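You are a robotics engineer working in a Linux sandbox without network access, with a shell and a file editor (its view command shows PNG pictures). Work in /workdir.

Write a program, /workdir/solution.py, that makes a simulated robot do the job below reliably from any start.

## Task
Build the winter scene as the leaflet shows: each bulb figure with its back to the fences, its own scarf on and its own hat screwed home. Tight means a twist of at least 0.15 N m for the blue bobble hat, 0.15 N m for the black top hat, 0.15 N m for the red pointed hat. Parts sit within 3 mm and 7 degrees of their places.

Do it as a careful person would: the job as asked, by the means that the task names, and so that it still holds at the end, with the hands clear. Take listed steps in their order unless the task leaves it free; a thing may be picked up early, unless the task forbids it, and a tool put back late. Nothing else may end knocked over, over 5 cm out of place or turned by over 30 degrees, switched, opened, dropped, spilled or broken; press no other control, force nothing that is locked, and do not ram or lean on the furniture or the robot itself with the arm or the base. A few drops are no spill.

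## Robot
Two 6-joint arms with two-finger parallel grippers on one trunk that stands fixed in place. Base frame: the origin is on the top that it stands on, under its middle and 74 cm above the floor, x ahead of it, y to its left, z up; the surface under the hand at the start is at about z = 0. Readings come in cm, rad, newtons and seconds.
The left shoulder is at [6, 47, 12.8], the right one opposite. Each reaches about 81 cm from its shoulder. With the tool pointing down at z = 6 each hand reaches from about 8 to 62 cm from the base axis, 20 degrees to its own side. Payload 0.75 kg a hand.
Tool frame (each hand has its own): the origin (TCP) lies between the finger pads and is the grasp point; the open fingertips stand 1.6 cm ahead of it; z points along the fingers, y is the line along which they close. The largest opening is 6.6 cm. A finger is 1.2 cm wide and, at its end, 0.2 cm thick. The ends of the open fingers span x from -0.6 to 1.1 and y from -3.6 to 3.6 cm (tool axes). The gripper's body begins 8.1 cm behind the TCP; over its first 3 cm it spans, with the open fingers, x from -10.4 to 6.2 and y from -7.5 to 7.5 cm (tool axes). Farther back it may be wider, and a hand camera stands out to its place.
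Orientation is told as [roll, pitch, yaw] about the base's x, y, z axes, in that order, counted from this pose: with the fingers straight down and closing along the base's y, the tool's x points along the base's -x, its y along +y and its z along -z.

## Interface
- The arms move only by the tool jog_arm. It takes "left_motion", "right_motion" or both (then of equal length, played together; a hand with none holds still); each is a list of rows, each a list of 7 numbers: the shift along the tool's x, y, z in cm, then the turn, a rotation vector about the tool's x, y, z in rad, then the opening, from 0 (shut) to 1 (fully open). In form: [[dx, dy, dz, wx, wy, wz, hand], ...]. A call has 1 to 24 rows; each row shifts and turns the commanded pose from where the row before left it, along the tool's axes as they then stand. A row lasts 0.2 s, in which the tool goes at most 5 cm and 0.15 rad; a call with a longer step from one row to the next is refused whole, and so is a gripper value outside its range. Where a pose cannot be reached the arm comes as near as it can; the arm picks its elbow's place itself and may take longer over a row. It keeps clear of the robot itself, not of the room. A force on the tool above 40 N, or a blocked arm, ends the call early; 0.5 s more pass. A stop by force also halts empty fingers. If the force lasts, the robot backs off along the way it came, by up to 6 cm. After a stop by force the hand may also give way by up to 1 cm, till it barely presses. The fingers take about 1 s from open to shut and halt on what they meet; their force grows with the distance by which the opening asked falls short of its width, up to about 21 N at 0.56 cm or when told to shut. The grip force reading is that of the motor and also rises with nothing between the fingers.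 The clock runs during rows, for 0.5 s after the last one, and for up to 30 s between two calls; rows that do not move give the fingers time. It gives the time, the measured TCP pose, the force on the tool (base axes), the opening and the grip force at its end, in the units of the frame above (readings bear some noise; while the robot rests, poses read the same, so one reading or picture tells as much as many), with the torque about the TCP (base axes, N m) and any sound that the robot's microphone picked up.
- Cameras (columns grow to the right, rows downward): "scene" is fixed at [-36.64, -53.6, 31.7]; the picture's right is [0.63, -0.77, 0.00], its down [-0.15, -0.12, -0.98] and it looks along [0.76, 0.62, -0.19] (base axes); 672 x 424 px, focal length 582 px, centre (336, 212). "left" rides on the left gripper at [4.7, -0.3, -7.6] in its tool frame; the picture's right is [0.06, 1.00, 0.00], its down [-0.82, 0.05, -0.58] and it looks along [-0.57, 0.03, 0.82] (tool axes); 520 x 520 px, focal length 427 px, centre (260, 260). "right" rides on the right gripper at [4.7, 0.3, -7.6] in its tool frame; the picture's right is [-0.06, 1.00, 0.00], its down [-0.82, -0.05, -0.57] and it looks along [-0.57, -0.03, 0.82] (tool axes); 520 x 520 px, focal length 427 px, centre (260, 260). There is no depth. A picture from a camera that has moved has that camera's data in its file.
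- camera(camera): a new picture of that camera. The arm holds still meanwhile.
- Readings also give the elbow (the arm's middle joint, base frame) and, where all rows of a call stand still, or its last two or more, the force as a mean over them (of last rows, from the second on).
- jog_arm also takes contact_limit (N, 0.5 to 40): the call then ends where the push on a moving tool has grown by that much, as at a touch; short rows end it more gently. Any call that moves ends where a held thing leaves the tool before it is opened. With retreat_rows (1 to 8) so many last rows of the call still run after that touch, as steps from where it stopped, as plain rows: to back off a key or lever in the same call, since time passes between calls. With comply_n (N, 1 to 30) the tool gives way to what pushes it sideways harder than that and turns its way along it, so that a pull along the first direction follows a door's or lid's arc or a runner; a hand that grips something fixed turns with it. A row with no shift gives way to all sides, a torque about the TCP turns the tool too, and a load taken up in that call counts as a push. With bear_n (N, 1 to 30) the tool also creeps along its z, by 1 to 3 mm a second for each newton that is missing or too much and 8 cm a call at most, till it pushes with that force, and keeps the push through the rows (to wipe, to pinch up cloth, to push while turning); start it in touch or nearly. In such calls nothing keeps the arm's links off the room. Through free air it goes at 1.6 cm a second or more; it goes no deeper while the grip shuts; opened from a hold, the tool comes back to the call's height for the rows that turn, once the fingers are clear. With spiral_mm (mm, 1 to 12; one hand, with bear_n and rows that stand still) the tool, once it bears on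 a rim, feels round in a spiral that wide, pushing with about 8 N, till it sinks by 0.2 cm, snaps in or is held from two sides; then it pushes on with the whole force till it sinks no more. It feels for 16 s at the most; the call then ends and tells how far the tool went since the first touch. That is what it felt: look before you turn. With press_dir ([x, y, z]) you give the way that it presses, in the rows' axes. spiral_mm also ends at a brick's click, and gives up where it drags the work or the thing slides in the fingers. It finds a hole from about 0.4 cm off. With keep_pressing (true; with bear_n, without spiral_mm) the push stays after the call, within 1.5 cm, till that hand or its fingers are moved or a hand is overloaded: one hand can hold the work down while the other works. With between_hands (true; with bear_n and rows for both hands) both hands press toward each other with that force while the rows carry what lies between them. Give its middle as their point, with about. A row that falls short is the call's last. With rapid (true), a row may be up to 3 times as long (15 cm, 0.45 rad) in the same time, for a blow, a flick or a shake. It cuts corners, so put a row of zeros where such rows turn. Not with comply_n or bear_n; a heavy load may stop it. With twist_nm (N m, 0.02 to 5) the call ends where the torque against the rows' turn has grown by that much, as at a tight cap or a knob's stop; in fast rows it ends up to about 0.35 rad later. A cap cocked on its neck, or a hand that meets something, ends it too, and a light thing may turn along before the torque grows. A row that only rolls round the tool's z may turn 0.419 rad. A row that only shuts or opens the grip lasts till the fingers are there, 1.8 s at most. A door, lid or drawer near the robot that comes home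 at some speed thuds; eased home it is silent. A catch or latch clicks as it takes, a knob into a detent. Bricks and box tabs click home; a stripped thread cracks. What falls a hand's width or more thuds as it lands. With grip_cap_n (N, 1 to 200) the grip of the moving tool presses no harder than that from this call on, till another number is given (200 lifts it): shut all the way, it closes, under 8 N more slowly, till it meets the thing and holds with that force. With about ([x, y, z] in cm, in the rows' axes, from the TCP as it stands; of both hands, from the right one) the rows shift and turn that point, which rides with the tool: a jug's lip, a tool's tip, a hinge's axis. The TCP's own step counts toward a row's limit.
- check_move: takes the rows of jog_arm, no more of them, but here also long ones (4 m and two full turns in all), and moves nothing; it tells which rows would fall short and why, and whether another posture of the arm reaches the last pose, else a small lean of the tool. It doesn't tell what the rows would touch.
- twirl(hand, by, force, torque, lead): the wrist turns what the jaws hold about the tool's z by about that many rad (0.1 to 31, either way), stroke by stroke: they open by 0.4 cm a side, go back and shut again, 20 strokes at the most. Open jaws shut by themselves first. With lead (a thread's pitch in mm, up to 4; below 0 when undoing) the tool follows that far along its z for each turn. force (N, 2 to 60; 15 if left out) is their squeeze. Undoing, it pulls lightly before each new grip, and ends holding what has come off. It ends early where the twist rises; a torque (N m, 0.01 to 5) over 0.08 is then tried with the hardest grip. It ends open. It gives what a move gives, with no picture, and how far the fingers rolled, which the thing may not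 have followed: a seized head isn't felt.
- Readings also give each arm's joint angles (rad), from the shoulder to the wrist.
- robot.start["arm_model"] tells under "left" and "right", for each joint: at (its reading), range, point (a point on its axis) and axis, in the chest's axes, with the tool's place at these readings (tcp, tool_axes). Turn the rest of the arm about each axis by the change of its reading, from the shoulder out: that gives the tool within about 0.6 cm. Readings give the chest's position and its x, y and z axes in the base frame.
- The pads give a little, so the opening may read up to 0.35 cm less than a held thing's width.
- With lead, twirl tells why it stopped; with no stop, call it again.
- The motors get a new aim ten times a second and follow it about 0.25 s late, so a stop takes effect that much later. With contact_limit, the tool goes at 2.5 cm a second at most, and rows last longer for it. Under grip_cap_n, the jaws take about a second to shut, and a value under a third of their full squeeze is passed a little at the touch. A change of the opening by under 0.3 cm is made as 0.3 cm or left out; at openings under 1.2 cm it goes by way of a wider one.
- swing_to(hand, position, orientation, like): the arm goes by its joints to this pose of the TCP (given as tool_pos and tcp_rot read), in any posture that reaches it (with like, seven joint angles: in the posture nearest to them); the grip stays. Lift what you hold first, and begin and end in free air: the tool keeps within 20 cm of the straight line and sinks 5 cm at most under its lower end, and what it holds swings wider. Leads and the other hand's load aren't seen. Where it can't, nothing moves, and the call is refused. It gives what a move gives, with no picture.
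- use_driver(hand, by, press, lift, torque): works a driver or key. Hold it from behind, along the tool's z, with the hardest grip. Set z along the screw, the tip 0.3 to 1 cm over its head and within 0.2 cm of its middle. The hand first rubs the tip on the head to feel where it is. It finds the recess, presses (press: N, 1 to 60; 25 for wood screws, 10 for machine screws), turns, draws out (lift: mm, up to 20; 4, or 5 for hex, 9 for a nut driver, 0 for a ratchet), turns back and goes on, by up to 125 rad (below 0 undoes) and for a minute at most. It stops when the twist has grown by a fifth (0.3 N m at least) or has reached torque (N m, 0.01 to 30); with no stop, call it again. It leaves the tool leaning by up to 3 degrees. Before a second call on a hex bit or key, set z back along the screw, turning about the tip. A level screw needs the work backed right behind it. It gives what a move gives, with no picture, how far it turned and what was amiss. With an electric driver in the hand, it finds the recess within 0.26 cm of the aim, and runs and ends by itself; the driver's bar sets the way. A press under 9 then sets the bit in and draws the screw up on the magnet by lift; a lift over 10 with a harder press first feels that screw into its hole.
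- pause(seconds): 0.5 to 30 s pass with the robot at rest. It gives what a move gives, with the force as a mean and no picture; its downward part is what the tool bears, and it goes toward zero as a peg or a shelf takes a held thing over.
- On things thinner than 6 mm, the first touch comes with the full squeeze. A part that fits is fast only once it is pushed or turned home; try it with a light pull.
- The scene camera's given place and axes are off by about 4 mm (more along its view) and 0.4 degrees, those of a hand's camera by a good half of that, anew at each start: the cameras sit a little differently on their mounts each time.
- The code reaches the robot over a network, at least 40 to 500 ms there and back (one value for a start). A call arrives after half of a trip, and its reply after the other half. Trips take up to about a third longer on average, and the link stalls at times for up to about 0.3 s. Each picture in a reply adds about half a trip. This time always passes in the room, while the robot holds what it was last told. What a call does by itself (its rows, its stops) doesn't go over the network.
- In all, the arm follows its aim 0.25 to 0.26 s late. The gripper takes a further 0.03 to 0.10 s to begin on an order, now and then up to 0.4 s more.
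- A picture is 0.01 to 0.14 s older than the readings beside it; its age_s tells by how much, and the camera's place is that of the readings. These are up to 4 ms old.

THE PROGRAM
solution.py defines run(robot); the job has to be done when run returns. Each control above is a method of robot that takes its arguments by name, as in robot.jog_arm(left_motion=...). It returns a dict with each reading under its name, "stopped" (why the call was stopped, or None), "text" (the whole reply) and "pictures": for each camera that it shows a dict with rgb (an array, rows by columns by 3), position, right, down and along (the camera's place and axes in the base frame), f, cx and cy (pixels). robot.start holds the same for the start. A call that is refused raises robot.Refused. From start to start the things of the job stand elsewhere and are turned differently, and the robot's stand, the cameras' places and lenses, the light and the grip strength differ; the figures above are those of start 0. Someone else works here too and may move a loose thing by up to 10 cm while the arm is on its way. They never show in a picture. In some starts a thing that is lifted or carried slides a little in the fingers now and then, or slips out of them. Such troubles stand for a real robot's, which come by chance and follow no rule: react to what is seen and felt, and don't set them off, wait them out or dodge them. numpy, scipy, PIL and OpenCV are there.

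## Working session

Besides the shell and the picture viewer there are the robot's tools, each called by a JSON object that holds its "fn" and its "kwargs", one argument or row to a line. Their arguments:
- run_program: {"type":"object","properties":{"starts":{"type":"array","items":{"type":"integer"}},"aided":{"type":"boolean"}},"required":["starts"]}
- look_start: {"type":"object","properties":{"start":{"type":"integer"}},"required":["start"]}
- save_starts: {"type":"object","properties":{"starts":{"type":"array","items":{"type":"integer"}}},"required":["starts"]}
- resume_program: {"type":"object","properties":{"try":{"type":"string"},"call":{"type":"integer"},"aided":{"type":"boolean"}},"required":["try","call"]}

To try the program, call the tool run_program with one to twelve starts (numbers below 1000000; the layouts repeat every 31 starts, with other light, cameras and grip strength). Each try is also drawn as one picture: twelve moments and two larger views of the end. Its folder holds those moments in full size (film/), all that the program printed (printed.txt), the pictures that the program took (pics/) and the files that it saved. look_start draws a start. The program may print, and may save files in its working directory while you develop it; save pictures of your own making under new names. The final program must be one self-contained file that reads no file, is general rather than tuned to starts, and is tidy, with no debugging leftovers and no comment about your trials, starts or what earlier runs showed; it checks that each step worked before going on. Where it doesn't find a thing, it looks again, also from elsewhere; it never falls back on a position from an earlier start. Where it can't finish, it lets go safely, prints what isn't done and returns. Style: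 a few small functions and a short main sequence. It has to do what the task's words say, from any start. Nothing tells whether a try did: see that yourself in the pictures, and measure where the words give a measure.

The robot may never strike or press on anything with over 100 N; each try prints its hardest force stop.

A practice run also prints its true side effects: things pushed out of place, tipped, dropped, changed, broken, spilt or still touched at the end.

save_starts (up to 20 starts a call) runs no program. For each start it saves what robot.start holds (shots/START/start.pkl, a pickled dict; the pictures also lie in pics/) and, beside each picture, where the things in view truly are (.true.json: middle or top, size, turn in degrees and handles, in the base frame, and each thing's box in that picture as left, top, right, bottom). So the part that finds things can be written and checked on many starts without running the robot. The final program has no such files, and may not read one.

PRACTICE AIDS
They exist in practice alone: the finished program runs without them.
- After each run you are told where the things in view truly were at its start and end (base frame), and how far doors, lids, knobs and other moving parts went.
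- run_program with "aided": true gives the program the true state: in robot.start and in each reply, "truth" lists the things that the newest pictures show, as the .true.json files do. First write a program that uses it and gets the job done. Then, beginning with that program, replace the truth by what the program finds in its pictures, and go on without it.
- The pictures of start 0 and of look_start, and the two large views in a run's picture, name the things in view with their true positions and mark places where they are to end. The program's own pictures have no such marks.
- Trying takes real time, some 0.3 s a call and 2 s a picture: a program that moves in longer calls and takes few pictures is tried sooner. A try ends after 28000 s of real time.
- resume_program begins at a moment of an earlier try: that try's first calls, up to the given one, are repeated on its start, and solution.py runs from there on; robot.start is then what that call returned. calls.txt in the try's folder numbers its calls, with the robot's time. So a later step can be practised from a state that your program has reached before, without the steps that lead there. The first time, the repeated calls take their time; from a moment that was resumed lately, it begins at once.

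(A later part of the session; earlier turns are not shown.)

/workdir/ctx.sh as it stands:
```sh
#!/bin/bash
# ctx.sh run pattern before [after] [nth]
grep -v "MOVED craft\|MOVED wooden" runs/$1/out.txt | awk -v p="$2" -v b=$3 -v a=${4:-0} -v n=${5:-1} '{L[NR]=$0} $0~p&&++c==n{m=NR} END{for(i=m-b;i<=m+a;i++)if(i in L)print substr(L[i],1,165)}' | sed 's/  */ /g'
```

```bash
cd /workdir && cat exp/log.py; cat src/z_main.py; cat build.sh rep.sh
```

```text
import pickle,sys,os,time,traceback,functools
LOG=[];ST=dict(sc=None,depth=0,truth={},G=np.eye(4),tag='',t0=time.time())
KEY={'purple scarf':'purple','bobble hat':'bobble','pointed hat':'pointed'}
def key_of(th):return KEY.get(th.name,th.name.replace('left ','').replace('right ',''))
def P(*a):print('%5.0f'%ST['sc'].link.reply['time_s'],' '*ST['depth'],*a)
def strip(r):return {k:v for k,v in r.items() if k not in('truth','text','pictures')}
def rel(A,B):
    d=inv(A)@B;return 'd%s t%.1f y%.1f'%((d[:3,3]).round(2),lean(d)/DEG,heading(d)/DEG)
def note_truth(T):
    for t in T or []:
        if 'yaw' not in t:continue
        L=ST['truth'].setdefault(t['name'],[]);two='tree' in t['name'] or 'fence' in t['name']
        old=min(L,key=lambda o:length(np.array(o['centre'])-t['centre']),default=None)
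        if two:
            same=[u for u in T if u['name']==t['name']]
            if len({tuple(u['centre']) for u in same})>1:L[:]=list({tuple(u['centre']):u for u in same}.values());continue
            if old is not None and length(np.array(old['centre'])-t['centre'])<.5:L.remove(old)
            L.append(t);L[:]=L[-4:];continue
        if old is not None:
            d=length(np.array(old['centre'])-t['centre']);cur=ST.get('cur')
            if (d>.35 or abs(old['tilt']-t['tilt'])>6) and not(cur and key_of(cur) in t['name']):P('!!MOVED',t['name'],old['centre'],old['yaw'],old['tilt'],'->',t['centre'],t['yaw'],t['tilt'])
            L.remove(old)
        L.append(t)
def truth(th,T):
    ts=[t for t in ST.get('now') or [] if key_of(th) in t['name']]
    if not ts or T is None:return 'T?'
    m=carry(T,th.shape.middle);t=min(ts,key=lambda t:length(carry(ST['G'],t['centre'])-m))
    s='Terr%s tilt %.0f/%d'%((m-carry(ST['G'],t['centre'])).round(2),lean(T)/DEG,t['tilt'])
    if len(th.turns)>1 and t['tilt']<20:s+=' yaw%.0f'%wrap((heading(T)-heading(ST['G']))/DEG-t['yaw'],360 if th.shape.marks else 180)
    return s
def _picture(s,a,_pic=Scene.picture):
    ST['calls']+=1;r=s.link.robot.camera(camera=a.side);a.picture=lambda:View(a,r['pictures'][a.side]);v=_pic(s,a)
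    rec=dict(tag=ST['tag'],side=a.side,pic={k:x for k,x in r['pictures'][a.side].items() if k!='rgb'},png=cv2.imencode('.png',v.rgb)[1],truth=r.get('truth'),read=strip(s.link.reply),t=r.get('time_s'),
        things={t.name:(t.pose,t.placed) for t in(s.plaque,*s.things)},loads={b.side:(b.load.name,b.grip) for b in s.arms if b.load})
    v.n=ST['n']=ST.get('n',-1)+1
    with open('log.pkl','ab') as f:pickle.dump(rec,f)
    if r.get('truth'):ST['now']=r['truth']
    note_truth(r.get('truth'));return v
Scene.picture=_picture
def _call(s,control,_c=Link.call,**k):
    ST['calls']+=1;r=_c(s,control,**k);extra=[l for l in r['text'].split('\n') if any(w in l.lower() for w in('sound','heard','thud','click','crack','reach'))and 'joints allow' not in l]
    if (r['stopped'] and 'torque grew' not in r['stopped']) or extra:P('!!',(r['stopped'] or '').replace('the commanded pose is now the measured one','')[:100],[e.split('can:')[-1] for e in extra],[(a.q,a.tool[:3,3].round(),a.read('force')) for a in ST['sc'].arms if a.side+'_motion' in k],ST['tag'])
    return r
Link.call=_call
def wrapf(name,after=None,before=None,nest=False):
    f=globals()[name]
    @functools.wraps(f)
    def g(*a,**k):
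        m=before(*a,**k) if before else None
        ST['depth']+=nest;old=ST['tag'];ST['tag']=name if nest else old
        try:r=f(*a,**k)
        finally:ST['depth']-=nest;ST['tag']=old
        if after:after(r,m,*a,**k)
        return r
    globals()[name]=g
def fs(f):return 'm%.2f(l%.2f s%.2f n%d)%s'%(f.merit,f.likeness,f.support,f.count,' face' if f.face_seen else '')
def vs(V):return [v.n for v in V] if len(V)<9 else len(V)
def a_cal(r,m,sc):
    t=ST['truth'].get('pale blue plaque')
    if t:ST['G']=sc.plaque.pose@inv(pose(rot_z(t[0]['yaw']*DEG),[*t[0]['centre'][:2],0]))
    P('cal',len(r),'miss %.1f'%ST['miss'],sc.plaque.pose[:2,3],round(heading(sc.plaque.pose)/DEG,1),'G',ST['G'][:2,3])
def a_survey(r,m,sc):
    c={a.side:a.errors for a in sc.arms};c.update({a.side+'_col':a.table_colour for a in sc.arms});c['plaque']=sc.plaque.pose;c['furniture']=[T for _,T in sc.furniture];c['G']=ST['G'];c['room']=sc.ground.room
    c['things']={t.name:(t.pose,t.face_seen) for t in sc.things};pickle.dump(c,open('cal.pkl','wb'))
def alltruth():ST['now']=[t for L in ST['truth'].values() for t in L]
wrapf('calibrate',lambda r,m,*a:ST.update(miss=r[1].max(initial=0)) or (r[1].max(initial=0)>10 and P('calmiss',r[1].round(0))))
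wrapf('calibrate_arms',a_cal,nest=True);wrapf('survey',a_survey,nest=True)
wrapf('find',lambda r,m,th,V,*a:(alltruth(),P('find',th.name,vs(V),fs(r),truth(th,r.pose))))
wrapf('find_near',lambda r,m,th,V,o:(alltruth(),P('near',th.name if ST['tag']=='review' else '',vs(V),fs(r),truth(th,r.pose),('| '+rel(th.nearest_place(r.pose),r.pose)) if th.base.placed and length(th.places()[0][:3,3]-r.pose[:3,3])<2 else '')))
wrapf('last_look',lambda r,m,sc,a,th:P('last',ST['n'],fs(r),(th.middle-m).round(2),truth(th,th.pose)),lambda sc,a,th:th.middle)
import resource
def b_adv(sc,th):
    ST['cur']=th;P('==',th.name,th.tries,'cpu%.0f real%.0f mem%d call%d'%(time.process_time(),time.time()-ST['t0'],resource.getrusage(0).ru_maxrss/1024,ST['calls']))
    A=('errors','sag','way','aim','opening','table_colour','booked')
    with open('states.pkl','ab') as f:pickle.dump(dict(call=ST['calls'],thing=th.name,G=ST['G'],truth=ST['truth'],arms=[{k:getattr(a,k) for k in A} for a in sc.arms],room=sc.ground.room,furniture=[T for _,T in sc.furniture],
        things=[{k:getattr(t,k) for k in('pose','last_seen','face_seen','placed','turned','tight','caught','tries','troubles')} for t in(sc.plaque,*sc.things)]),f)
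ST['calls']=0
wrapf('advance',before=b_adv,nest=True)
wrapf('plan_moves',lambda M,m,sc,th:P('plan',*['%s p%.0f @%s %s'%(x.arm.side,180-lean(x.grip)/DEG,carry(inv(x.grip),PAD*UP).round(1),'in' if x.last else x.end[:3,3].round()) for x in M]))
wrapf('grasp',lambda r,m,sc,a,th,s,g,*x:P('grasp',a.side,a.width,step_between(r,g)[3:].round(2)))
def a_ease(r,m,a,T,*x):
    ST['ease_n']=ST.get('ease_n',0)+1;ST.setdefault('ease_miss',[]).append(str(step_between(a.tool,T)[3:].round(2)))
    if not r or length(step_between(a.tool,T)[3:])>.45:P('ease',r,step_between(a.tool,T)[3:].round(2))
wrapf('ease_to',a_ease)
wrapf('edge_to',lambda r,m,a,T:ST['calls']>m[0] and P('edge',ST['calls']-m[0],m[1][3:].round(2),'%.1f'%(length(m[1][:3])/DEG),'->',step_between(a.tool,T)[3:].round(2),'%.1f'%(length(step_between(a.tool,T)[:3])/DEG),'lead',a.lead),lambda a,T:(ST['calls'],step_between(a.tool,T)))
def a_load(r,m,a,V,*x):
    th=a.load;s='';b=th.base;ts=[t for t in ST.get('now') or [] if key_of(th) in t['name']];tb=ST['truth'].get(next((k for k in ST['truth'] if key_of(b) in k),None))
    if ts and tb and b.pose is not None:
        m=carry(r.pose,th.shape.middle);t=min(ts,key=lambda t:length(carry(ST['G'],t['centre'])-m));B=pose(rot_z(tb[0]['yaw']*DEG),tb[0]['centre'])@shift(*-b.shape.middle)
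        s='Tmm%s tilt %.0f/%d'%((10*(carry(inv(b.pose),m)-carry(inv(B),t['centre']))).round(1),lean(r.pose)/DEG,t['tilt'])
        if len(th.turns)>1:s+=' yaw%.0f'%wrap((heading(r.pose)-heading(b.pose))/DEG-t['yaw']+tb[0]['yaw'],180)
    P('load',vs(V),'s%.2f n%d'%(r.support,r.count),rel(a.tool@a.grip,r.pose),s)
wrapf('fit_load',a_load)
def _fo(shape,*a,_f=fit_outline,**k):
    r=_f(shape,*a,**k)
    if ST.get('first'):ST['first']=0;ST['base']=r
    return r
fit_outline=_fo
def b_lined(sc,b,*a):ST['first']=1;return b.pose
wrapf('lined_up',lambda r,m,sc,b,*a:P('base','s%.2f n%d'%(ST['base'].support,ST['base'].count),rel(m,b.pose)),b_lined)
wrapf('sight_plaque',lambda r,m,v,*a:ST['tag']!='calibrate_arms' and (r is None or r.support<.8 or r.count<50) and P('plaque',v.n,r and fs(r)))
wrapf('follow_plaque',lambda r,m,sc:length(sc.plaque.pose-m).max()>1e-9 and P('plaque moved',rel(m,sc.plaque.pose),truth(sc.plaque,sc.plaque.pose)),lambda sc:sc.plaque.pose)
wrapf('better_plaque_pose',lambda r,m,sc:P('slack %.3f'%plaque_slack(sc,sc.plaque.pose),r is not None and ('-> %.3f'%plaque_slack(sc,r),rel(sc.plaque.pose,r))))
wrapf('line_up',lambda r,m,a,g,w:P('lineup %.0fs'%(a.link.reply['time_s']-m),rel(g,a.tool@a.grip)),lambda a,g,w:a.link.reply['time_s'])
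wrapf('enter',lambda r,m,a,p,k:not r and P('BLOCKED',rel(p,a.tool@a.grip)))
wrapf('press_home',lambda r,m,a,p:P('home' if r else 'NOT HOME',rel(p,a.tool@a.grip),a.read('force'),a.width))
def a_stroke(r,m,a,h,g,ang,tw):
    if r or abs(ang)<1 or ang<0:P('turned %.2f of %.2f -> %.1f'%(h.turned-m,ang,h.turned),a.side,r,ST['strokes'][-2:])
wrapf('stroke',a_stroke,lambda a,h,*x:h.turned);ST['strokes']=[]
def _jog(s,steps,_j=Arm.jog,**k):
    b=s.tool;lead=s.lead;sg=s.motors.tool(s.q+s.sag)[:3,3]-s.read_pose()[:3,3];r=_j(s,steps,**k)
    if 'twist_nm' in k:P('stroke',s.side,'lead',lead,'sag %.2f'%sg[2],'moved',s.tool[:3,3]-b[:3,3],'bend %.2f'%s.q[2],r)
    if 'twist_nm' in k:ST['strokes'].append('%s w%.2f tq%.2f'%('' if r else '!',s.width,s.read('ft_torque')[2]))
    return r
Arm.jog=_jog
wrapf('review',nest=True,before=lambda sc:P('review'));wrapf('put_away',before=lambda sc,a:P('put_away'));wrapf('hand_over',before=lambda *a:P('hand_over'));wrapf('retrieve',before=lambda *a:P('retrieve'));wrapf('set_upright',before=lambda *a:P('set_upright'));wrapf('set_down',before=lambda *a:P('set_down'))
wrapf('look_at',lambda r,m,sc,p,*a:not r and P('NO VIEW',np.atleast_2d(p).mean(0)))
def verdict(sc):
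    T=ST['truth'];pl=T.get('pale blue plaque')
    if not pl:return
    B=inv(pose(rot_z(pl[0]['yaw']*DEG),[*pl[0]['centre'][:2],0]));out=[]
    for th in sc.things:
        S=shift(*th.spot) if th.snug else shift(*th.base.spot)@shift(*th.spot)@shift(z=-th.thread);goal=carry(S,th.shape.middle)
        ts=[t for k,L in T.items() if key_of(th) in k for t in L]
        if not ts:out.append(th.name+' ?');continue
        t=min(ts,key=lambda t:length(carry(B,t['centre'])-goal));e=carry(B,t['centre'])-goal;y=wrap(t['yaw']-pl[0]['yaw'],360 if th.shape.marks else 180)*(len(th.turns)>1)
        P('final',th.name,e.round(2),'tilt',t['tilt'],'yaw',y)
        if length(e)>.3 or t['tilt']>6 or abs(y)>6:out.append('%s %.2f t%d y%d'%(th.name,length(e),t['tilt'],y))
    P('VERDICT',out or 'OK','cpu%.0f real%.0f'%(time.process_time(),time.time()-ST['t0']))
_run=run
def _init(s,robot,_i=Scene.__init__):_i(s,robot);ST['sc']=s
Scene.__init__=_init
def run(robot):
    sys.stdout=open('out.txt','w',buffering=1);np.set_printoptions(precision=2,suppress=True,linewidth=170,floatmode='maxprec')
    pickle.dump(dict(robot.start),open('start.pkl','wb'))
    try:resumed(robot,*RESUME) if 'RESUME' in globals() else _run(robot)
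    except Exception:print(traceback.format_exc())
    verdict(ST['sc'])

def resumed(robot,name,call):
    d='/workdir/runs/'+name;f=open(d+'/states.pkl','rb')
    while True:
        S=pickle.load(f)
        if S['call']==call:break
    class R:
        start=pickle.load(open(d+'/start.pkl','rb'))
        def __getattr__(s,k):return getattr(robot,k)
    pickle.dump(R.start,open('start.pkl','wb'));open('cal.pkl','wb').write(open(d+'/cal.pkl','rb').read())
    sc=Scene(R());ST.update(G=S['G'],truth=S['truth'],calls=call);sc.link.call('pause',seconds=.5)
    for a,x in zip(sc.arms,S['arms']):a.__dict__.update(x);a.assume(x['errors'])
    for t,x in zip((sc.plaque,*sc.things),S['things']):t.__dict__.update(x)
    F=S['furniture'];sc.furniture=list(zip((FIGURE_BOARD,HAT_BOARD,LEAFLET,WALLS),[*F[:3],shift(*(F[0]+F[1])[:3,3]/2)]));sc.ground=Ground.__new__(Ground);sc.ground.room=S['room']
    if 'patch' in globals():patch(sc)
    build(sc,[[t for t in s if 'UPTO' not in globals() or sc.things.index(t)<UPTO] for s in sc.steps]);free_hands(sc)

def _setop(s,width,_o=Arm.set_opening,**k):
    _o(s,width,**k)
    if width==0:
        ST['shut']=(s.width,float(s.read('grip_force')),s.link.reply['stopped'],s.read('force'))
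        if abs(s.width-ST['want'])>.45:ST['sc'].picture(s);ST['shut']+=(ST['n'],)
Arm.set_opening=_setop
def _take(arm,thing,start,grip,*a,_t=take_hold):
    ST['shut']=None;ST['ease_n']=0;ST['ease_miss']=[];ST['want']=thing.width_in(grip)
    try:return _t(arm,thing,start,grip,*a)
    except Trouble:P('MISSED',ST['shut'],'want',thing.width_in(grip));raise
take_hold=_take
def _jog2(s,steps,_j=Arm.jog,**k):
    r=_j(s,steps,**k)
    if globals().get('TRACE') and not s.load:
        c=sys._getframe(1);names=[]
        while c and len(names)<3:
            if not c.f_code.co_name.startswith('_') and c.f_code.co_name!='g':names.append(c.f_code.co_name)
            c=c.f_back
        P('   jog',len(steps),'/'.join(names),'aim',s.aim[:3,3],'read',s.read_pose()[:3,3],'w',s.width,'F',s.read('force'),(s.link.reply['stopped'] or '')[:30])
    return r
Arm.jog=_jog2
def _join(s,h,T,_j=Scene.join):P('!!JOIN bring_back',h.name);_j(s,h,T)
Scene.join=_join
def _hca(sc,a,_h=has_come_along,_l=likeness):
    got=[]
    globals()['likeness']=lambda *x,**k:got.append(_l(*x,**k)) or got[-1]
    try:r=_h(sc,a)
    finally:globals()['likeness']=_l
    P('!!ALONG' if r else 'along?',r,got[-1]);return r
has_come_along=_hca
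wrapf('roomier_roll',lambda r,m,sc,a,x:P('roll',r,'room %.1f'%gap_between(a.pieces(a.q+[0,0,0,0,0,a.chain.sign*r])[:1],sc.around(a.load))))
def _slide(s,offsets,_s=Arm.slide,**k):
    r=_s(s,offsets,**k)
    if 'trace' in ST and s.load:ST['trace'].append(s.tool@s.grip)
    return r
Arm.slide=_slide
def _sink(a,depth,slack,_k=sink):
    if not a.load or slack!=.45:return _k(a,depth,slack)
    T0=a.tool@a.grip;ST['trace']=[];q0=a.q
    try:r=_k(a,depth,slack)
    finally:tr=ST.pop('trace')
    o=unit((T0[:3,3]-a.chain.shoulder)*[1,1,0]);B=np.array([o,np.cross(UP,o),UP])
    P('sinktrace',r,a.load.name.split()[-1],'bend %.2f'%q0[2],' '.join('%.2f,%.2f,%.2f'%tuple(B@(T-T0)[:3,3]) for T in tr));return r
sink=_sink


# ---------------------------------------------------------------- main sequence

def persist(action, *arguments):
    """Does something, and up to twice more if it gives trouble, unless a held thing has been lost."""
    for _ in range(2):
        try:
            return action(*arguments)
        except Dropped:
            raise
        except Trouble as trouble:
            print(f"Trying again: {trouble}.")
    return action(*arguments)


def bring(scene, thing):
    """Takes a thing to its place, or to where it can be taken better."""
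    moves = plan_moves(scene, thing)
    final = moves[-1]
    spot = inv(thing.base.pose) @ final.end
    pick_up(scene, thing, moves[0])
    for give, take in itertools.pairwise(moves):
        persist(hand_over, scene, give, take)
        park(scene, give.arm)
    if final.last:
        persist(put_in, scene, final.arm, spot)
        if final.arm.load:
            persist(put_in, scene, final.arm, shift(*final.arm.load.spot))
    else:
        set_down(scene, final.arm, final.end)


def retrieve(scene, hat):
    """Sees to a hat that was put on and is not in its place: it sits askew, has taken its figure along, or has come off."""
    figure = hat.base
    if hat.in_place(hat.pose, 10 * DEG):
        screw_home(scene, hat)
    elif inspect(scene, figure) and figure.in_place(figure.pose):
        hat.caught, hat.turned, hat.tight = False, 0.0, False
    else:
        scene.join(hat, hat.pose @ shift(z=hat.sunk - hat.spot[2]))


def advance(scene, thing):
    """Brings a thing one move nearer to being done; returns whether it had to be touched."""
    locate(scene, thing)
    if thing.tries > 1 and not thing.in_place(thing.pose):
        follow_plaque(scene)
    if thing.in_place(thing.pose):
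        thing.settle()
        if thing.bare:
            scene.part(thing)
        if thing.done:
            return False
        screw_home(scene, thing)
    elif thing.caught:
        retrieve(scene, thing)
    elif thing.in_place(thing.pose, 9 * DEG) and (thing.tries % 4 or scene.covered(thing)):
        set_upright(scene, thing)
    else:
        bring(scene, thing)
    return True


def free_hands(scene):
    """Sets down what the hands hold and draws both arms back."""
    for arm in scene.arms:
        with suppress(Trouble):
            if arm.load:
                put_away(scene, arm)
    for arm in scene.arms:
        with suppress(Trouble):
            park(scene, arm)


def next_thing(steps):
    """Of the earliest step that is not finished, the part that has given the least trouble."""
    for step in steps:
        undone = [thing for thing in step if not thing.done]
        if undone:
            return min(undone, key=lambda thing: thing.troubles)
    return None


def build(scene, steps):
    """Works through the steps in their order, and looks the work over at the end and after any trouble."""
    touched = False
    while touched or next_thing(steps):
        thing = next_thing(steps)
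        if not thing:
            persist(review, scene)
            touched = False
        elif thing.troubles > 5 or thing.tries > 14:
            return
        else:
            thing.tries += 1
            try:
                touched |= advance(scene, thing)
            except Trouble as trouble:
                print(f"Trying again: {trouble}.")
                thing.troubles += 1
                free_hands(scene)
                persist(review, scene)


def run(robot):
    scene = Scene(robot)
    try:
        persist(survey, scene)
        with suppress(Trouble):
            persist(shift_plaque, scene)
        build(scene, scene.steps)
    except (Trouble, robot.Refused) as trouble:
        print(f"Stopped: {trouble}.")
    free_hands(scene)
    undone = [thing.name for thing in scene.things if not thing.done]
    print("Not done: " + ", ".join(undone) + "." if undone else "The winter scene is built.")
#!/bin/bash
# usage: build.sh [dev files...]  -> solution.py
cd /workdir; cat src/[a-y]_*.py "$@" > solution.py; python3 -c "import ast;ast.parse(open('solution.py').read())"; wc -l solution.py
#!/bin/bash
for d in runs/$1_start*; do echo "--- $d blocked:$(grep -c BLOCKED $d/out.txt)"; grep -E 'Trying|Stopped|VERDICT|!!|NOT HOME|NO VIEW|retrieve|bring_back|set_upright|Not done|Traceback|Error' $d/out.txt | grep -v "MOVED pale" | uniq | cut -c1-${2:-200} | head -${3:-12}; done
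```

```bash
cd /workdir && cat src/c_models.py src/h_job.py; ./ctx.sh 096_start240 "slipped out" 14 8
```

```text
def finger(side):
    tip = grid((-0.12, 0.82), (0, 0.12), (1.6,))
    root = grid((-3.3, 2.4), (0.3, 2.6), (-4.3, -8))
    return Block(np.r_[tip, root] * [1, side, 1])


FINGERS = [Shape(finger(side), spacing=0.6) for side in (-1, 1)]
HAND = Shape(box(2.8, 7.5, (-10.3, -8)), box((2.8, 6.3), 1.4, (-10, -7.2)), box((-10.6, -2.8), 2.6, (-14, -9.3)),
             box(2.8, 3.2, (-23, -10.3)), spacing=1.2)
LIMB = Shape(Lathe([(0, -3, "black"), (3.8, -2, "black"), (3.8, 32, "black"), (0, 33.5, "black")]), spacing=3)
TRUNK = Shape(Lathe([(0, 0, "mirror"), (6, 0, "mirror"), (6, 12, "blue"), (3, 14, "blue"), (3, 40, "blue"), (0, 40, "blue")]),
              spacing=3)
ARM_BASE = Shape(Lathe([(r, z, "black") for r, z in ((0, 0), (11.5, 0), (11.5, 2), (7, 2), (7, 14), (0, 14))]),
                 box((-19, 0), 6, (0, 7)), spacing=3)


def hand_pieces(tool, width):
    """The hand's shapes with their poses."""
    return [(HAND, tool)] + [(shape, tool @ shift(y=side * width / 2)) for shape, side in zip(FINGERS, (-1, 1))]


def arc(radius, z, first, last, paint, count=6):
    """A stretch of a ball's profile, between two latitudes in degrees."""
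    return [(radius * np.cos(a), z + radius * np.sin(a), paint) for a in np.linspace(first, last, count) * DEG]


FACINGS = np.arange(-180, 180, 2) * DEG


def log_colour(paint):
    darkest, lightest, red, blue, _ = PAINTS[paint]
    return (darkest + lightest) / 2 + np.array([red, 0, blue]) - (red + blue) / 3


def bulb(body, waist, face, *patches):
    """A figure that faces its own -y; its patches of paint are (z, half height, half angle, paint).

    For each patch it has a mark: points all round the figure at that height, the half angle, and the change of colour.
    """
    ball = arc(3.0, 4.4, -60, -7, body, 7)[:-1] + [(2.98, 4.05, waist)] + arc(3.0, 4.4, 7.6, 28, body, 4)
    neck = [(2.18, 6.5, body), (1.92, 7.0, face), (1.52, 8.0, face), (1.33, 8.9, face)]
    cap = [(1.27, 9.3, "mirror"), (1.27, 11.1, "black"), (0.85, 11.38, "black"), (0, 11.48, "black")]
    shape = Shape(Lathe([(0, 1.4, "white"), (1.45, 1.4, "white")] + ball + neck + cap), box(1.35, 1.35, (0, 1.4), "brown", True))
    heights, radii = np.array([(z, r) for r, z, _ in ball + neck + cap]).T
    around = np.arctan2(shape.points[:, 0], -shape.points[:, 1])
    for z, tall, wide, paint in patches:
        shape.paints[np.hypot((shape.points[:, 2] - z) / tall, around / (wide * DEG)) < 0.9] = PAINT[paint]
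        levels = z + tall * np.array([-0.35, 0, 0.35])
        belt = np.stack(np.broadcast_arrays(*np.multiply.outer([np.sin(FACINGS), -np.cos(FACINGS)], np.interp(levels, heights, radii)),
                                            levels), -1)
        shape.marks.append((belt, wide * DEG, log_colour(paint) - log_colour(body if z < 7 else face)))
    return shape


def tree():
    profile = [(0, 0, "brown"), (0.3, 0, "brown"), (0.385, 0.1, "brown"), (0.385, 2.8, "leaf")]
    for r, z in ((1.97, 2.8), (1.97, 3.9), (1.1, 5), (1.55, 5), (1.55, 5.9), (0.75, 7.1), (1.17, 7.1), (1.15, 7.95), (0, 9.8)):
        profile.append((r, z, "leaf"))
    return Shape(Lathe(profile), spacing=0.4)


def fence():
    post = [(r, z, "stick") for r, z in ((0, 0), (0.15, 0), (0.235, 0.1), (0.235, 5.6), (0.15, 5.7), (0, 5.7))]
    picket = np.r_[grid((-0.5, 0.5), (-0.22, 0.22), (1.65, 5.7)), grid((0,), (-0.22, 0.22), (6.4,))]
    rails = [box(3.9, y, z, "stick") for y in ((-0.4, -0.22), (0.22, 0.4)) for z in ((2.2, 3.1), (4.3, 5.2))]
    return Shape(*rails, *(Lathe(post, x) for x in (-3, 3)), *(Block(picket + [x, 0, 0], "stick") for x in (-1.6, 0, 1.6)),
                 spacing=0.4)


def scarf(paint):
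    section = (2.2, 0), (2.7, 0), (2.84, 0.25), (2.84, 0.75), (2.7, 1), (2.2, 1), (2.08, 0.75), (2.08, 0.25), (2.2, 0)
    return Shape(Lathe([(r, z, paint) for r, z in section]), spacing=0.4)


def hat(brim, body, crown):
    inside = [(0, 2.1, body), (1.37, 2.1, body), (1.37, 0.3, brim), (1.5, 0, brim)]
    return Shape(Lathe(inside + [(2.1, 0, brim), (2.1, 0.4, brim)] + crown), spacing=0.4)


def board(*rails):
    return Shape(box(12, 13, (0, 0.8), "wood"), *(box(11, y, (0.8, z), "wood") for y, z in rails), spacing=1.5)


PENGUIN = bulb("black", "black", "black", (4.4, 2.1, 46, "white"), (8.35, 0.95, 49, "white"))
SNOWMAN = bulb("white", "white", "white", *((z, 0.22, 5, "black") for z in (4.05, 5.05, 6.0)), (8.3, 0.2, 11, "brown"))
ELF = bulb("green", "black", "skin", *((z, 0.15, 8, "yellow") for z in (3.95, 4.9, 5.75)), (8.12, 0.2, 11, "red"))
TREE, FENCE = tree(), fence()
BOBBLE_HAT = hat("white", "blue", [(1.7, 0.4, "blue"), (1.7, 2.35, "blue"), (1.5, 2.9, "blue"), (0.9, 3.35, "blue")]
                 + arc(0.55, 4.0, -60, 90, "white"))
TOP_HAT = hat("black", "black", [(1.72, 0.4, "red"), (1.72, 1.1, "black"), (1.72, 3.43, "black"), (0, 3.43, "black")])
POINTED_HAT = hat("white", "red", [(1.72, 0.4, "red"), (1.72, 2.3, "red")] + arc(0.57, 5.6, -60, 90, "white"))
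FIGURE_BOARD = board(((4.5, 9.5), 2.3), ((-3.2, -0.8), 2.3), ((-10.2, -7.8), 2.3))
HAT_BOARD = board(((-7.8, -7.0), 1.5), ((-5.0, -4.2), 1.5))
LEAFLET = Shape(Block(np.r_[grid((-22, 22), (-9.6, 9.6), (0,)), grid((-22, 22), (-2, 2), (26.5,))]), spacing=5)
WALLS = Shape(box(60, (65.5, 80), (0, 70)), box((36, 50), 80, (0, 70)), spacing=20)  # from midway between the boards
UNSEEN = Shape(box((15, 70), 70, (0, 13)), box((48, 80), 70, (0, 30)), box((66, 80), 70, (0, 70)), box(80, (62, 80), (0, 70)),
               spacing=20)


# ---------------------------------------------------------------- the job

ANY_TURN = tuple(range(0, 360, 15))
PAD = 0.8  # how far ahead of the TCP the fingers meet a thing
SURE = 0.75  # the merit of a fit that leaves no doubt
PITCH = 0.36 / (2 * np.pi)  # how far a hat goes down for each rad


@dataclass(frozen=True)
class Pinch:
    """A place where the fingers may take a thing."""
    point: tuple
    width: float
    firm: bool = True  # if not, it only serves to get the thing out of a corner
    pad: float = PAD
    roll: float = 0.0  # at 0 they close across the thing's axis, at a right angle along it

    def grip(self, azimuth=0.0, pitch=0.0):
        """The thing's pose in the tool's frame."""
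        return inv(pose(rot_z(azimuth) @ rot_x(self.roll) @ hand_axes(0, pitch), self.point) @ shift(z=-self.pad))


@dataclass(eq=False)
class Thing:
    """A part of the scene. Its angles are in degrees."""
    name: str
    shape: Shape
    base: "Thing" = None  # what it goes into or onto
    spot: tuple = (0, 0, 0)  # where it is put, in the base's frame
    fits: tuple = ANY_TURN  # the turns that it may have there
    depth: float = 1.1  # how far it goes down into or over its base
    thread: float = 0.0  # how much farther it is screwed
    tips: tuple = ((0, 0, 0.3),)  # the points that meet the base first
    pinches: tuple = ()  # best first
    stands: bool = True  # whether it can be stood on the table
    turns: tuple = (0,)  # turns that look different
    tilts: tuple = ()  # tilts at which it may lie about
    least_merit: float = 0.56  # of a fit that is believed
    pose: np.ndarray = None
    last_seen: np.ndarray = None
    face_seen: bool = False
    placed: bool = False
    caught: bool = False  # whether its thread may have taken, so that its base would be lifted with it
    bare: tuple = None  # a figure's own shape and pinches, while it counts as one thing with its scarf and hat
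    turned: float = 0.0  # how far it has been screwed on, in rad
    tight: bool = False
    tries: int = 0
    troubles: int = 0

    @property
    def middle(self):
        return carry(self.pose, self.shape.middle)

    @property
    def snug(self):
        """Whether it goes into a close hole, rather than loosely over a figure."""
        return self.base.shape is PLAQUE

    @property
    def sunk(self):
        return np.clip(self.turned * PITCH, 0, self.thread)

    @property
    def done(self):
        return self.placed and (self.tight or not self.thread)

    def alike(self, T):
        """The poses that are as good as this one."""
        return [T @ pose(rot_z(turn * DEG)) for turn in self.fits]

    def places(self):
        return self.alike(self.base.pose @ shift(*self.spot) @ shift(z=-self.sunk))

    def width_in(self, grip):
        pad = carry(inv(grip), PAD * UP)
        return min(self.pinches, key=lambda pinch: length(pinch.point - pad)).width

    def jaws_for(self, grip, T):
        """The opening that clears it at this pose; a hat on a figure gets more, to peel it off a pad that it clings to."""
        return min(self.width_in(grip) + (3.0 if self.thread and T[2, 3] > 9 else 1.8), OPENING)

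    def nearest_place(self, T):
        return min(self.places(), key=lambda place: abs(heading(inv(place) @ T)))

    def in_place(self, T, play=0.0):
        """Whether it sits in its place when it has this pose, as nearly as pictures can tell; it may lean more by the play."""
        if not self.base.placed:
            return False
        off = inv(self.nearest_place(T)) @ T
        aside, above = length(carry(off, self.shape.middle)[:2]), off[2, 3]
        upright = lean(off) < (2.8 if not self.stands else 5 if self.snug else 6) * DEG + play
        return bool(aside < (0.8 if self.thread else 0.5) + 2 * play and abs(above) < 0.45 and upright and abs(heading(off)) < 30 * DEG)

    def settle(self):
        """Notes that it sits in its place, which then tells its pose better than pictures do."""
        self.pose, self.placed = self.nearest_place(self.pose), True

    def lose(self):
        """Notes that it is no longer where it was."""
        self.last_seen = self.last_seen if self.pose is None else self.middle
        self.pose, self.placed, self.face_seen = None, False, False

    def adopt(self, fit):
        """Takes the fit's pose if it is likely enough; returns whether it is."""
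        if fit.merit < self.least_merit:
            return False
        self.face_seen = fit.face_seen or self.face_seen and length(step_between(self.pose, fit.pose)[:3]) < 30 * DEG
        self.pose = fit.pose
        return True


def leaflet_steps(plaque):
    """The parts, step by step as the leaflet has them; the figures face the plaque's -y, away from the fences."""
    cap, ball = Pinch((0, 0, 10.2), 2.5), Pinch((0, 0, 4.4), 6.0, False)
    figures = [Thing(name, shape, plaque, (*pocket, 0.7), (0,), pinches=(cap, ball), turns=(0, 180, 90, 270), tilts=(104,))
               for name, shape, pocket in zip(("penguin", "snowman", "elf"), (PENGUIN, SNOWMAN, ELF), PLAQUE.POCKETS)]
    rims = Pinch((0, 0, 0.75), 5.55), Pinch((0, 0, 1.05), 5.55)
    scarves = [Thing(f"{paint} scarf", scarf(paint), figure, (0, 0, 6.2), depth=5.3, pinches=rims)
               for paint, figure in zip(("yellow", "red", "purple"), figures)]
    crown, bobble = Pinch((0, 0, 1.75), 3.35), Pinch((0, 0, 5.6), 1.1, False, 1.25)
    kinds = (("bobble", BOBBLE_HAT, (crown,), 100), ("top", TOP_HAT, (crown,), 97), ("pointed", POINTED_HAT, (crown, bobble), 108))
    hats = [Thing(f"{name} hat", shape, figure, (0, 0, 10.08), depth=1.4, thread=0.72, pinches=pinches, tilts=(tilt,))
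            for (name, shape, pinches, tilt), figure in zip(kinds, figures)]
    sides = (("left", -1), ("right", 1))
    rails = Pinch((0, 0, 5.15), 0.72), *(Pinch((x, 0, 4.95), 0.72) for x in (-1.4, 1.4, -3.1, 3.1))
    picket = (Pinch((0, 0, 4.0), 4.6, False, 1.35, roll * DEG) for roll in (90, -90))
    fence_pinches = (*rails, *picket)
    fences = [Thing(f"{name} fence", FENCE, plaque, (4.7 * side, 5, 0.7), (0, 180), tips=((-3, 0, 0.3), (3, 0, 0.3)),
                    pinches=fence_pinches, stands=False, turns=ANY_TURN[:12], tilts=(90,), least_merit=0.45) for name, side in sides]
    tiers = Pinch((0, 0, 7.7), 2.25), Pinch((0, 0, 3.45), 3.85)
    trees = [Thing(f"{name} tree", TREE, plaque, (12.5 * side, 4, 0.7), pinches=tiers, stands=False, tilts=(75, 102))
             for name, side in sides]
    return [figures, scarves, hats, fences, trees]


class Scene:
    """What is known of the arms and of the things on the table."""

    def __init__(self, robot):
        self.link = Link(robot)
        self.arms = [Arm(self.link, side) for side in ("left", "right")]
        self.plaque = Thing("plaque", PLAQUE, fits=(0,), pinches=(Pinch((0, -5.62, 1.85), 2.7),), placed=True)
        self.steps = leaflet_steps(self.plaque)
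        self.things = [thing for step in self.steps for thing in step]
        self.furniture, self.ground = [(UNSEEN, np.eye(4))], None

    def other(self, arm):
        return self.arms[arm is self.arms[0]]

    def riders(self, base):
        return [thing for thing in self.things if thing.base is base and thing.placed]

    def covered(self, thing):
        """Whether a scarf or a hat has been put on over it."""
        later = self.things[self.things.index(thing) + 1:]
        return any(t.base in (thing, thing.base) and not t.snug and (t.placed or t.caught) for t in later)

    def move_base(self, base, T):
        """Notes a thing's new pose; what sits on it has gone along."""
        for rider in self.riders(base):
            self.move_base(rider, T @ inv(base.pose) @ rider.pose)
        base.pose = T

    def join(self, hat, T):
        """Notes that a hat has taken its figure out of the pocket, to this pose; the figure is now one thing with what it wears."""
        figure, z, crown = hat.base, hat.spot[2] - hat.sunk, hat.pinches[0]
        for thing in self.things:
            if figure in (thing, thing.base):
                thing.lose()
        hat.caught, figure.bare, figure.pose = True, (figure.shape, figure.pinches), T
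        figure.shape, figure.pinches = figure.shape.topped(hat.shape, z), (Pinch(crown.point + z * UP, crown.width),)

    def part(self, figure):
        """Notes that such a figure is back in its pocket, where its scarf and hat are things of their own again."""
        (figure.shape, figure.pinches), figure.bare = figure.bare, None
        for thing in self.things:
            if thing.base is figure:
                thing.pose = thing.places()[0]

    def pieces(self, without=()):
        """The shapes and poses of what stands on the table."""
        left_out = [*without, *(arm.load for arm in self.arms)]
        return self.furniture + [(t.shape, t.pose) for t in (self.plaque, *self.things) if t.pose is not None and t not in left_out]

    def around(self, thing):
        """What a hand has to keep clear of while it handles the thing."""
        return [(TRUNK, np.eye(4))] + self.pieces([thing])

    def obstacles(self, arm):
        mate = self.other(arm)
        return self.around(None) + [piece for q in (mate.q, *mate.booked) for piece in mate.pieces(q)]

    def screens(self, arm, without=()):
        """What may hide things from this arm's camera."""
        mate = self.other(arm)
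        return [p for p in self.pieces(without) if p[0] is not UNSEEN] + mate.pieces()[:5 if mate.load in without else None]

    def picture(self, arm):
        view = arm.picture()
        view.robot = self.other(arm).pieces()[:5] + arm.pieces()[3:5] + [a.foot for a in self.arms]
        view.tools = {a: a.tool for a in self.arms}
        return view
 2030 stroke right lead [-0.05 0.04 -1.16] sag 0.57 moved [-0.05 0.03 -0.05] bend 1.06 False
 2035 turned 1.06 of 1.92 -> 12.5 right True [' w3.33 tq0.12', '! w3.33 tq-0.07']
 2048 stroke right lead [ 0.03 -0. -0.02] sag 0.00 moved [-0. 0.02 0. ] bend 1.06 False
 2053 turned 0.29 of 0.42 -> 12.8 right True ['! w3.33 tq-0.07', '! w3.42 tq-0.03']
 2057 == top hat 4 cpu159 real1286 mem417 call899
 2068 near [171, 172] m0.98(l0.39 s0.68 n130) Terr[ 0.02 -0.06 0.04] tilt 0/0 | d[ 0.06 -0.15 0.04] t0.2 y-0.3
 2068 == left fence 1 cpu160 real1291 mem417 call904
 2078 near [173, 174] m0.88(l0.06 s0.82 n332) Terr[0.23 0.01 0.19] tilt 0/0 yaw-1 
 2078 find left fence [173, 174] m0.74(l0.07 s0.67 n277) Terr[ 0.2 1.37 -0.07] tilt 0/0 yaw-1
 2078 plan left p0 @[0. 0. 5.2] in
 2089 last 175 m0.85(l0.16 s0.73 n140) [-0.05 -0.01 0. ] Terr[0.18 0. 0.19] tilt 0/0 yaw-1
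 2096 grasp left 0.71 [-0.18 0. 0.01]
 2126 base s0.92 n104 d[-0.03 -0.04 0. ] t0.0 y-0.2
 2126 load [177, 178, 179] s0.75 n437 d[-0.29 -0.03 -0.73] t3.7 y-0.1 Tmm[-0.5 0.4 1.1] tilt 4/4 yaw-1
Trying again: the left fence has slipped out of the fingers.
 2139 review
 2141 !! ['heard: thud'] [(array([ 0.09, -0.56, 1.9 , -0.02, 1.42, 0.12]), array([31., 45., 30.]), array([ 4.5, -0.2, 4.3]))] review
 2163 near bobble hat [181, 182, 183, 184] m1.29(l0.59 s0.70 n299) Terr[0.08 0.04 0.03] tilt 0/0 | d[-0. 0.05 0.07] t0.0 y-0.0
 2163 near top hat [181, 182, 183, 184] m1.24(l0.46 s0.78 n266) Terr[-0.01 -0.02 -0.04] tilt 0/0 | d[-0.03 -0.01 -0.04] t0.0 y-2.1
 2163 near pointed hat [181, 182, 183, 184] m1.44(l0.61 s0.84 n347) Terr[-0.15 0.03 -0.08] tilt 0/0 | d[-0.04 -0.03 -0.05] t0.0 y-0.3
 2163 == right fence 1 cpu174 real1365 mem417 call943
 2176 near [185, 186] m0.84(l0.15 s0.69 n440) Terr[0.17 0.02 0.06] tilt 0/0 yaw-1 
 2176 find right fence [185, 186] m0.43(l0.09 s0.34 n224) Terr[-0.1 0.05 0.49] tilt 9/0 yaw5
```

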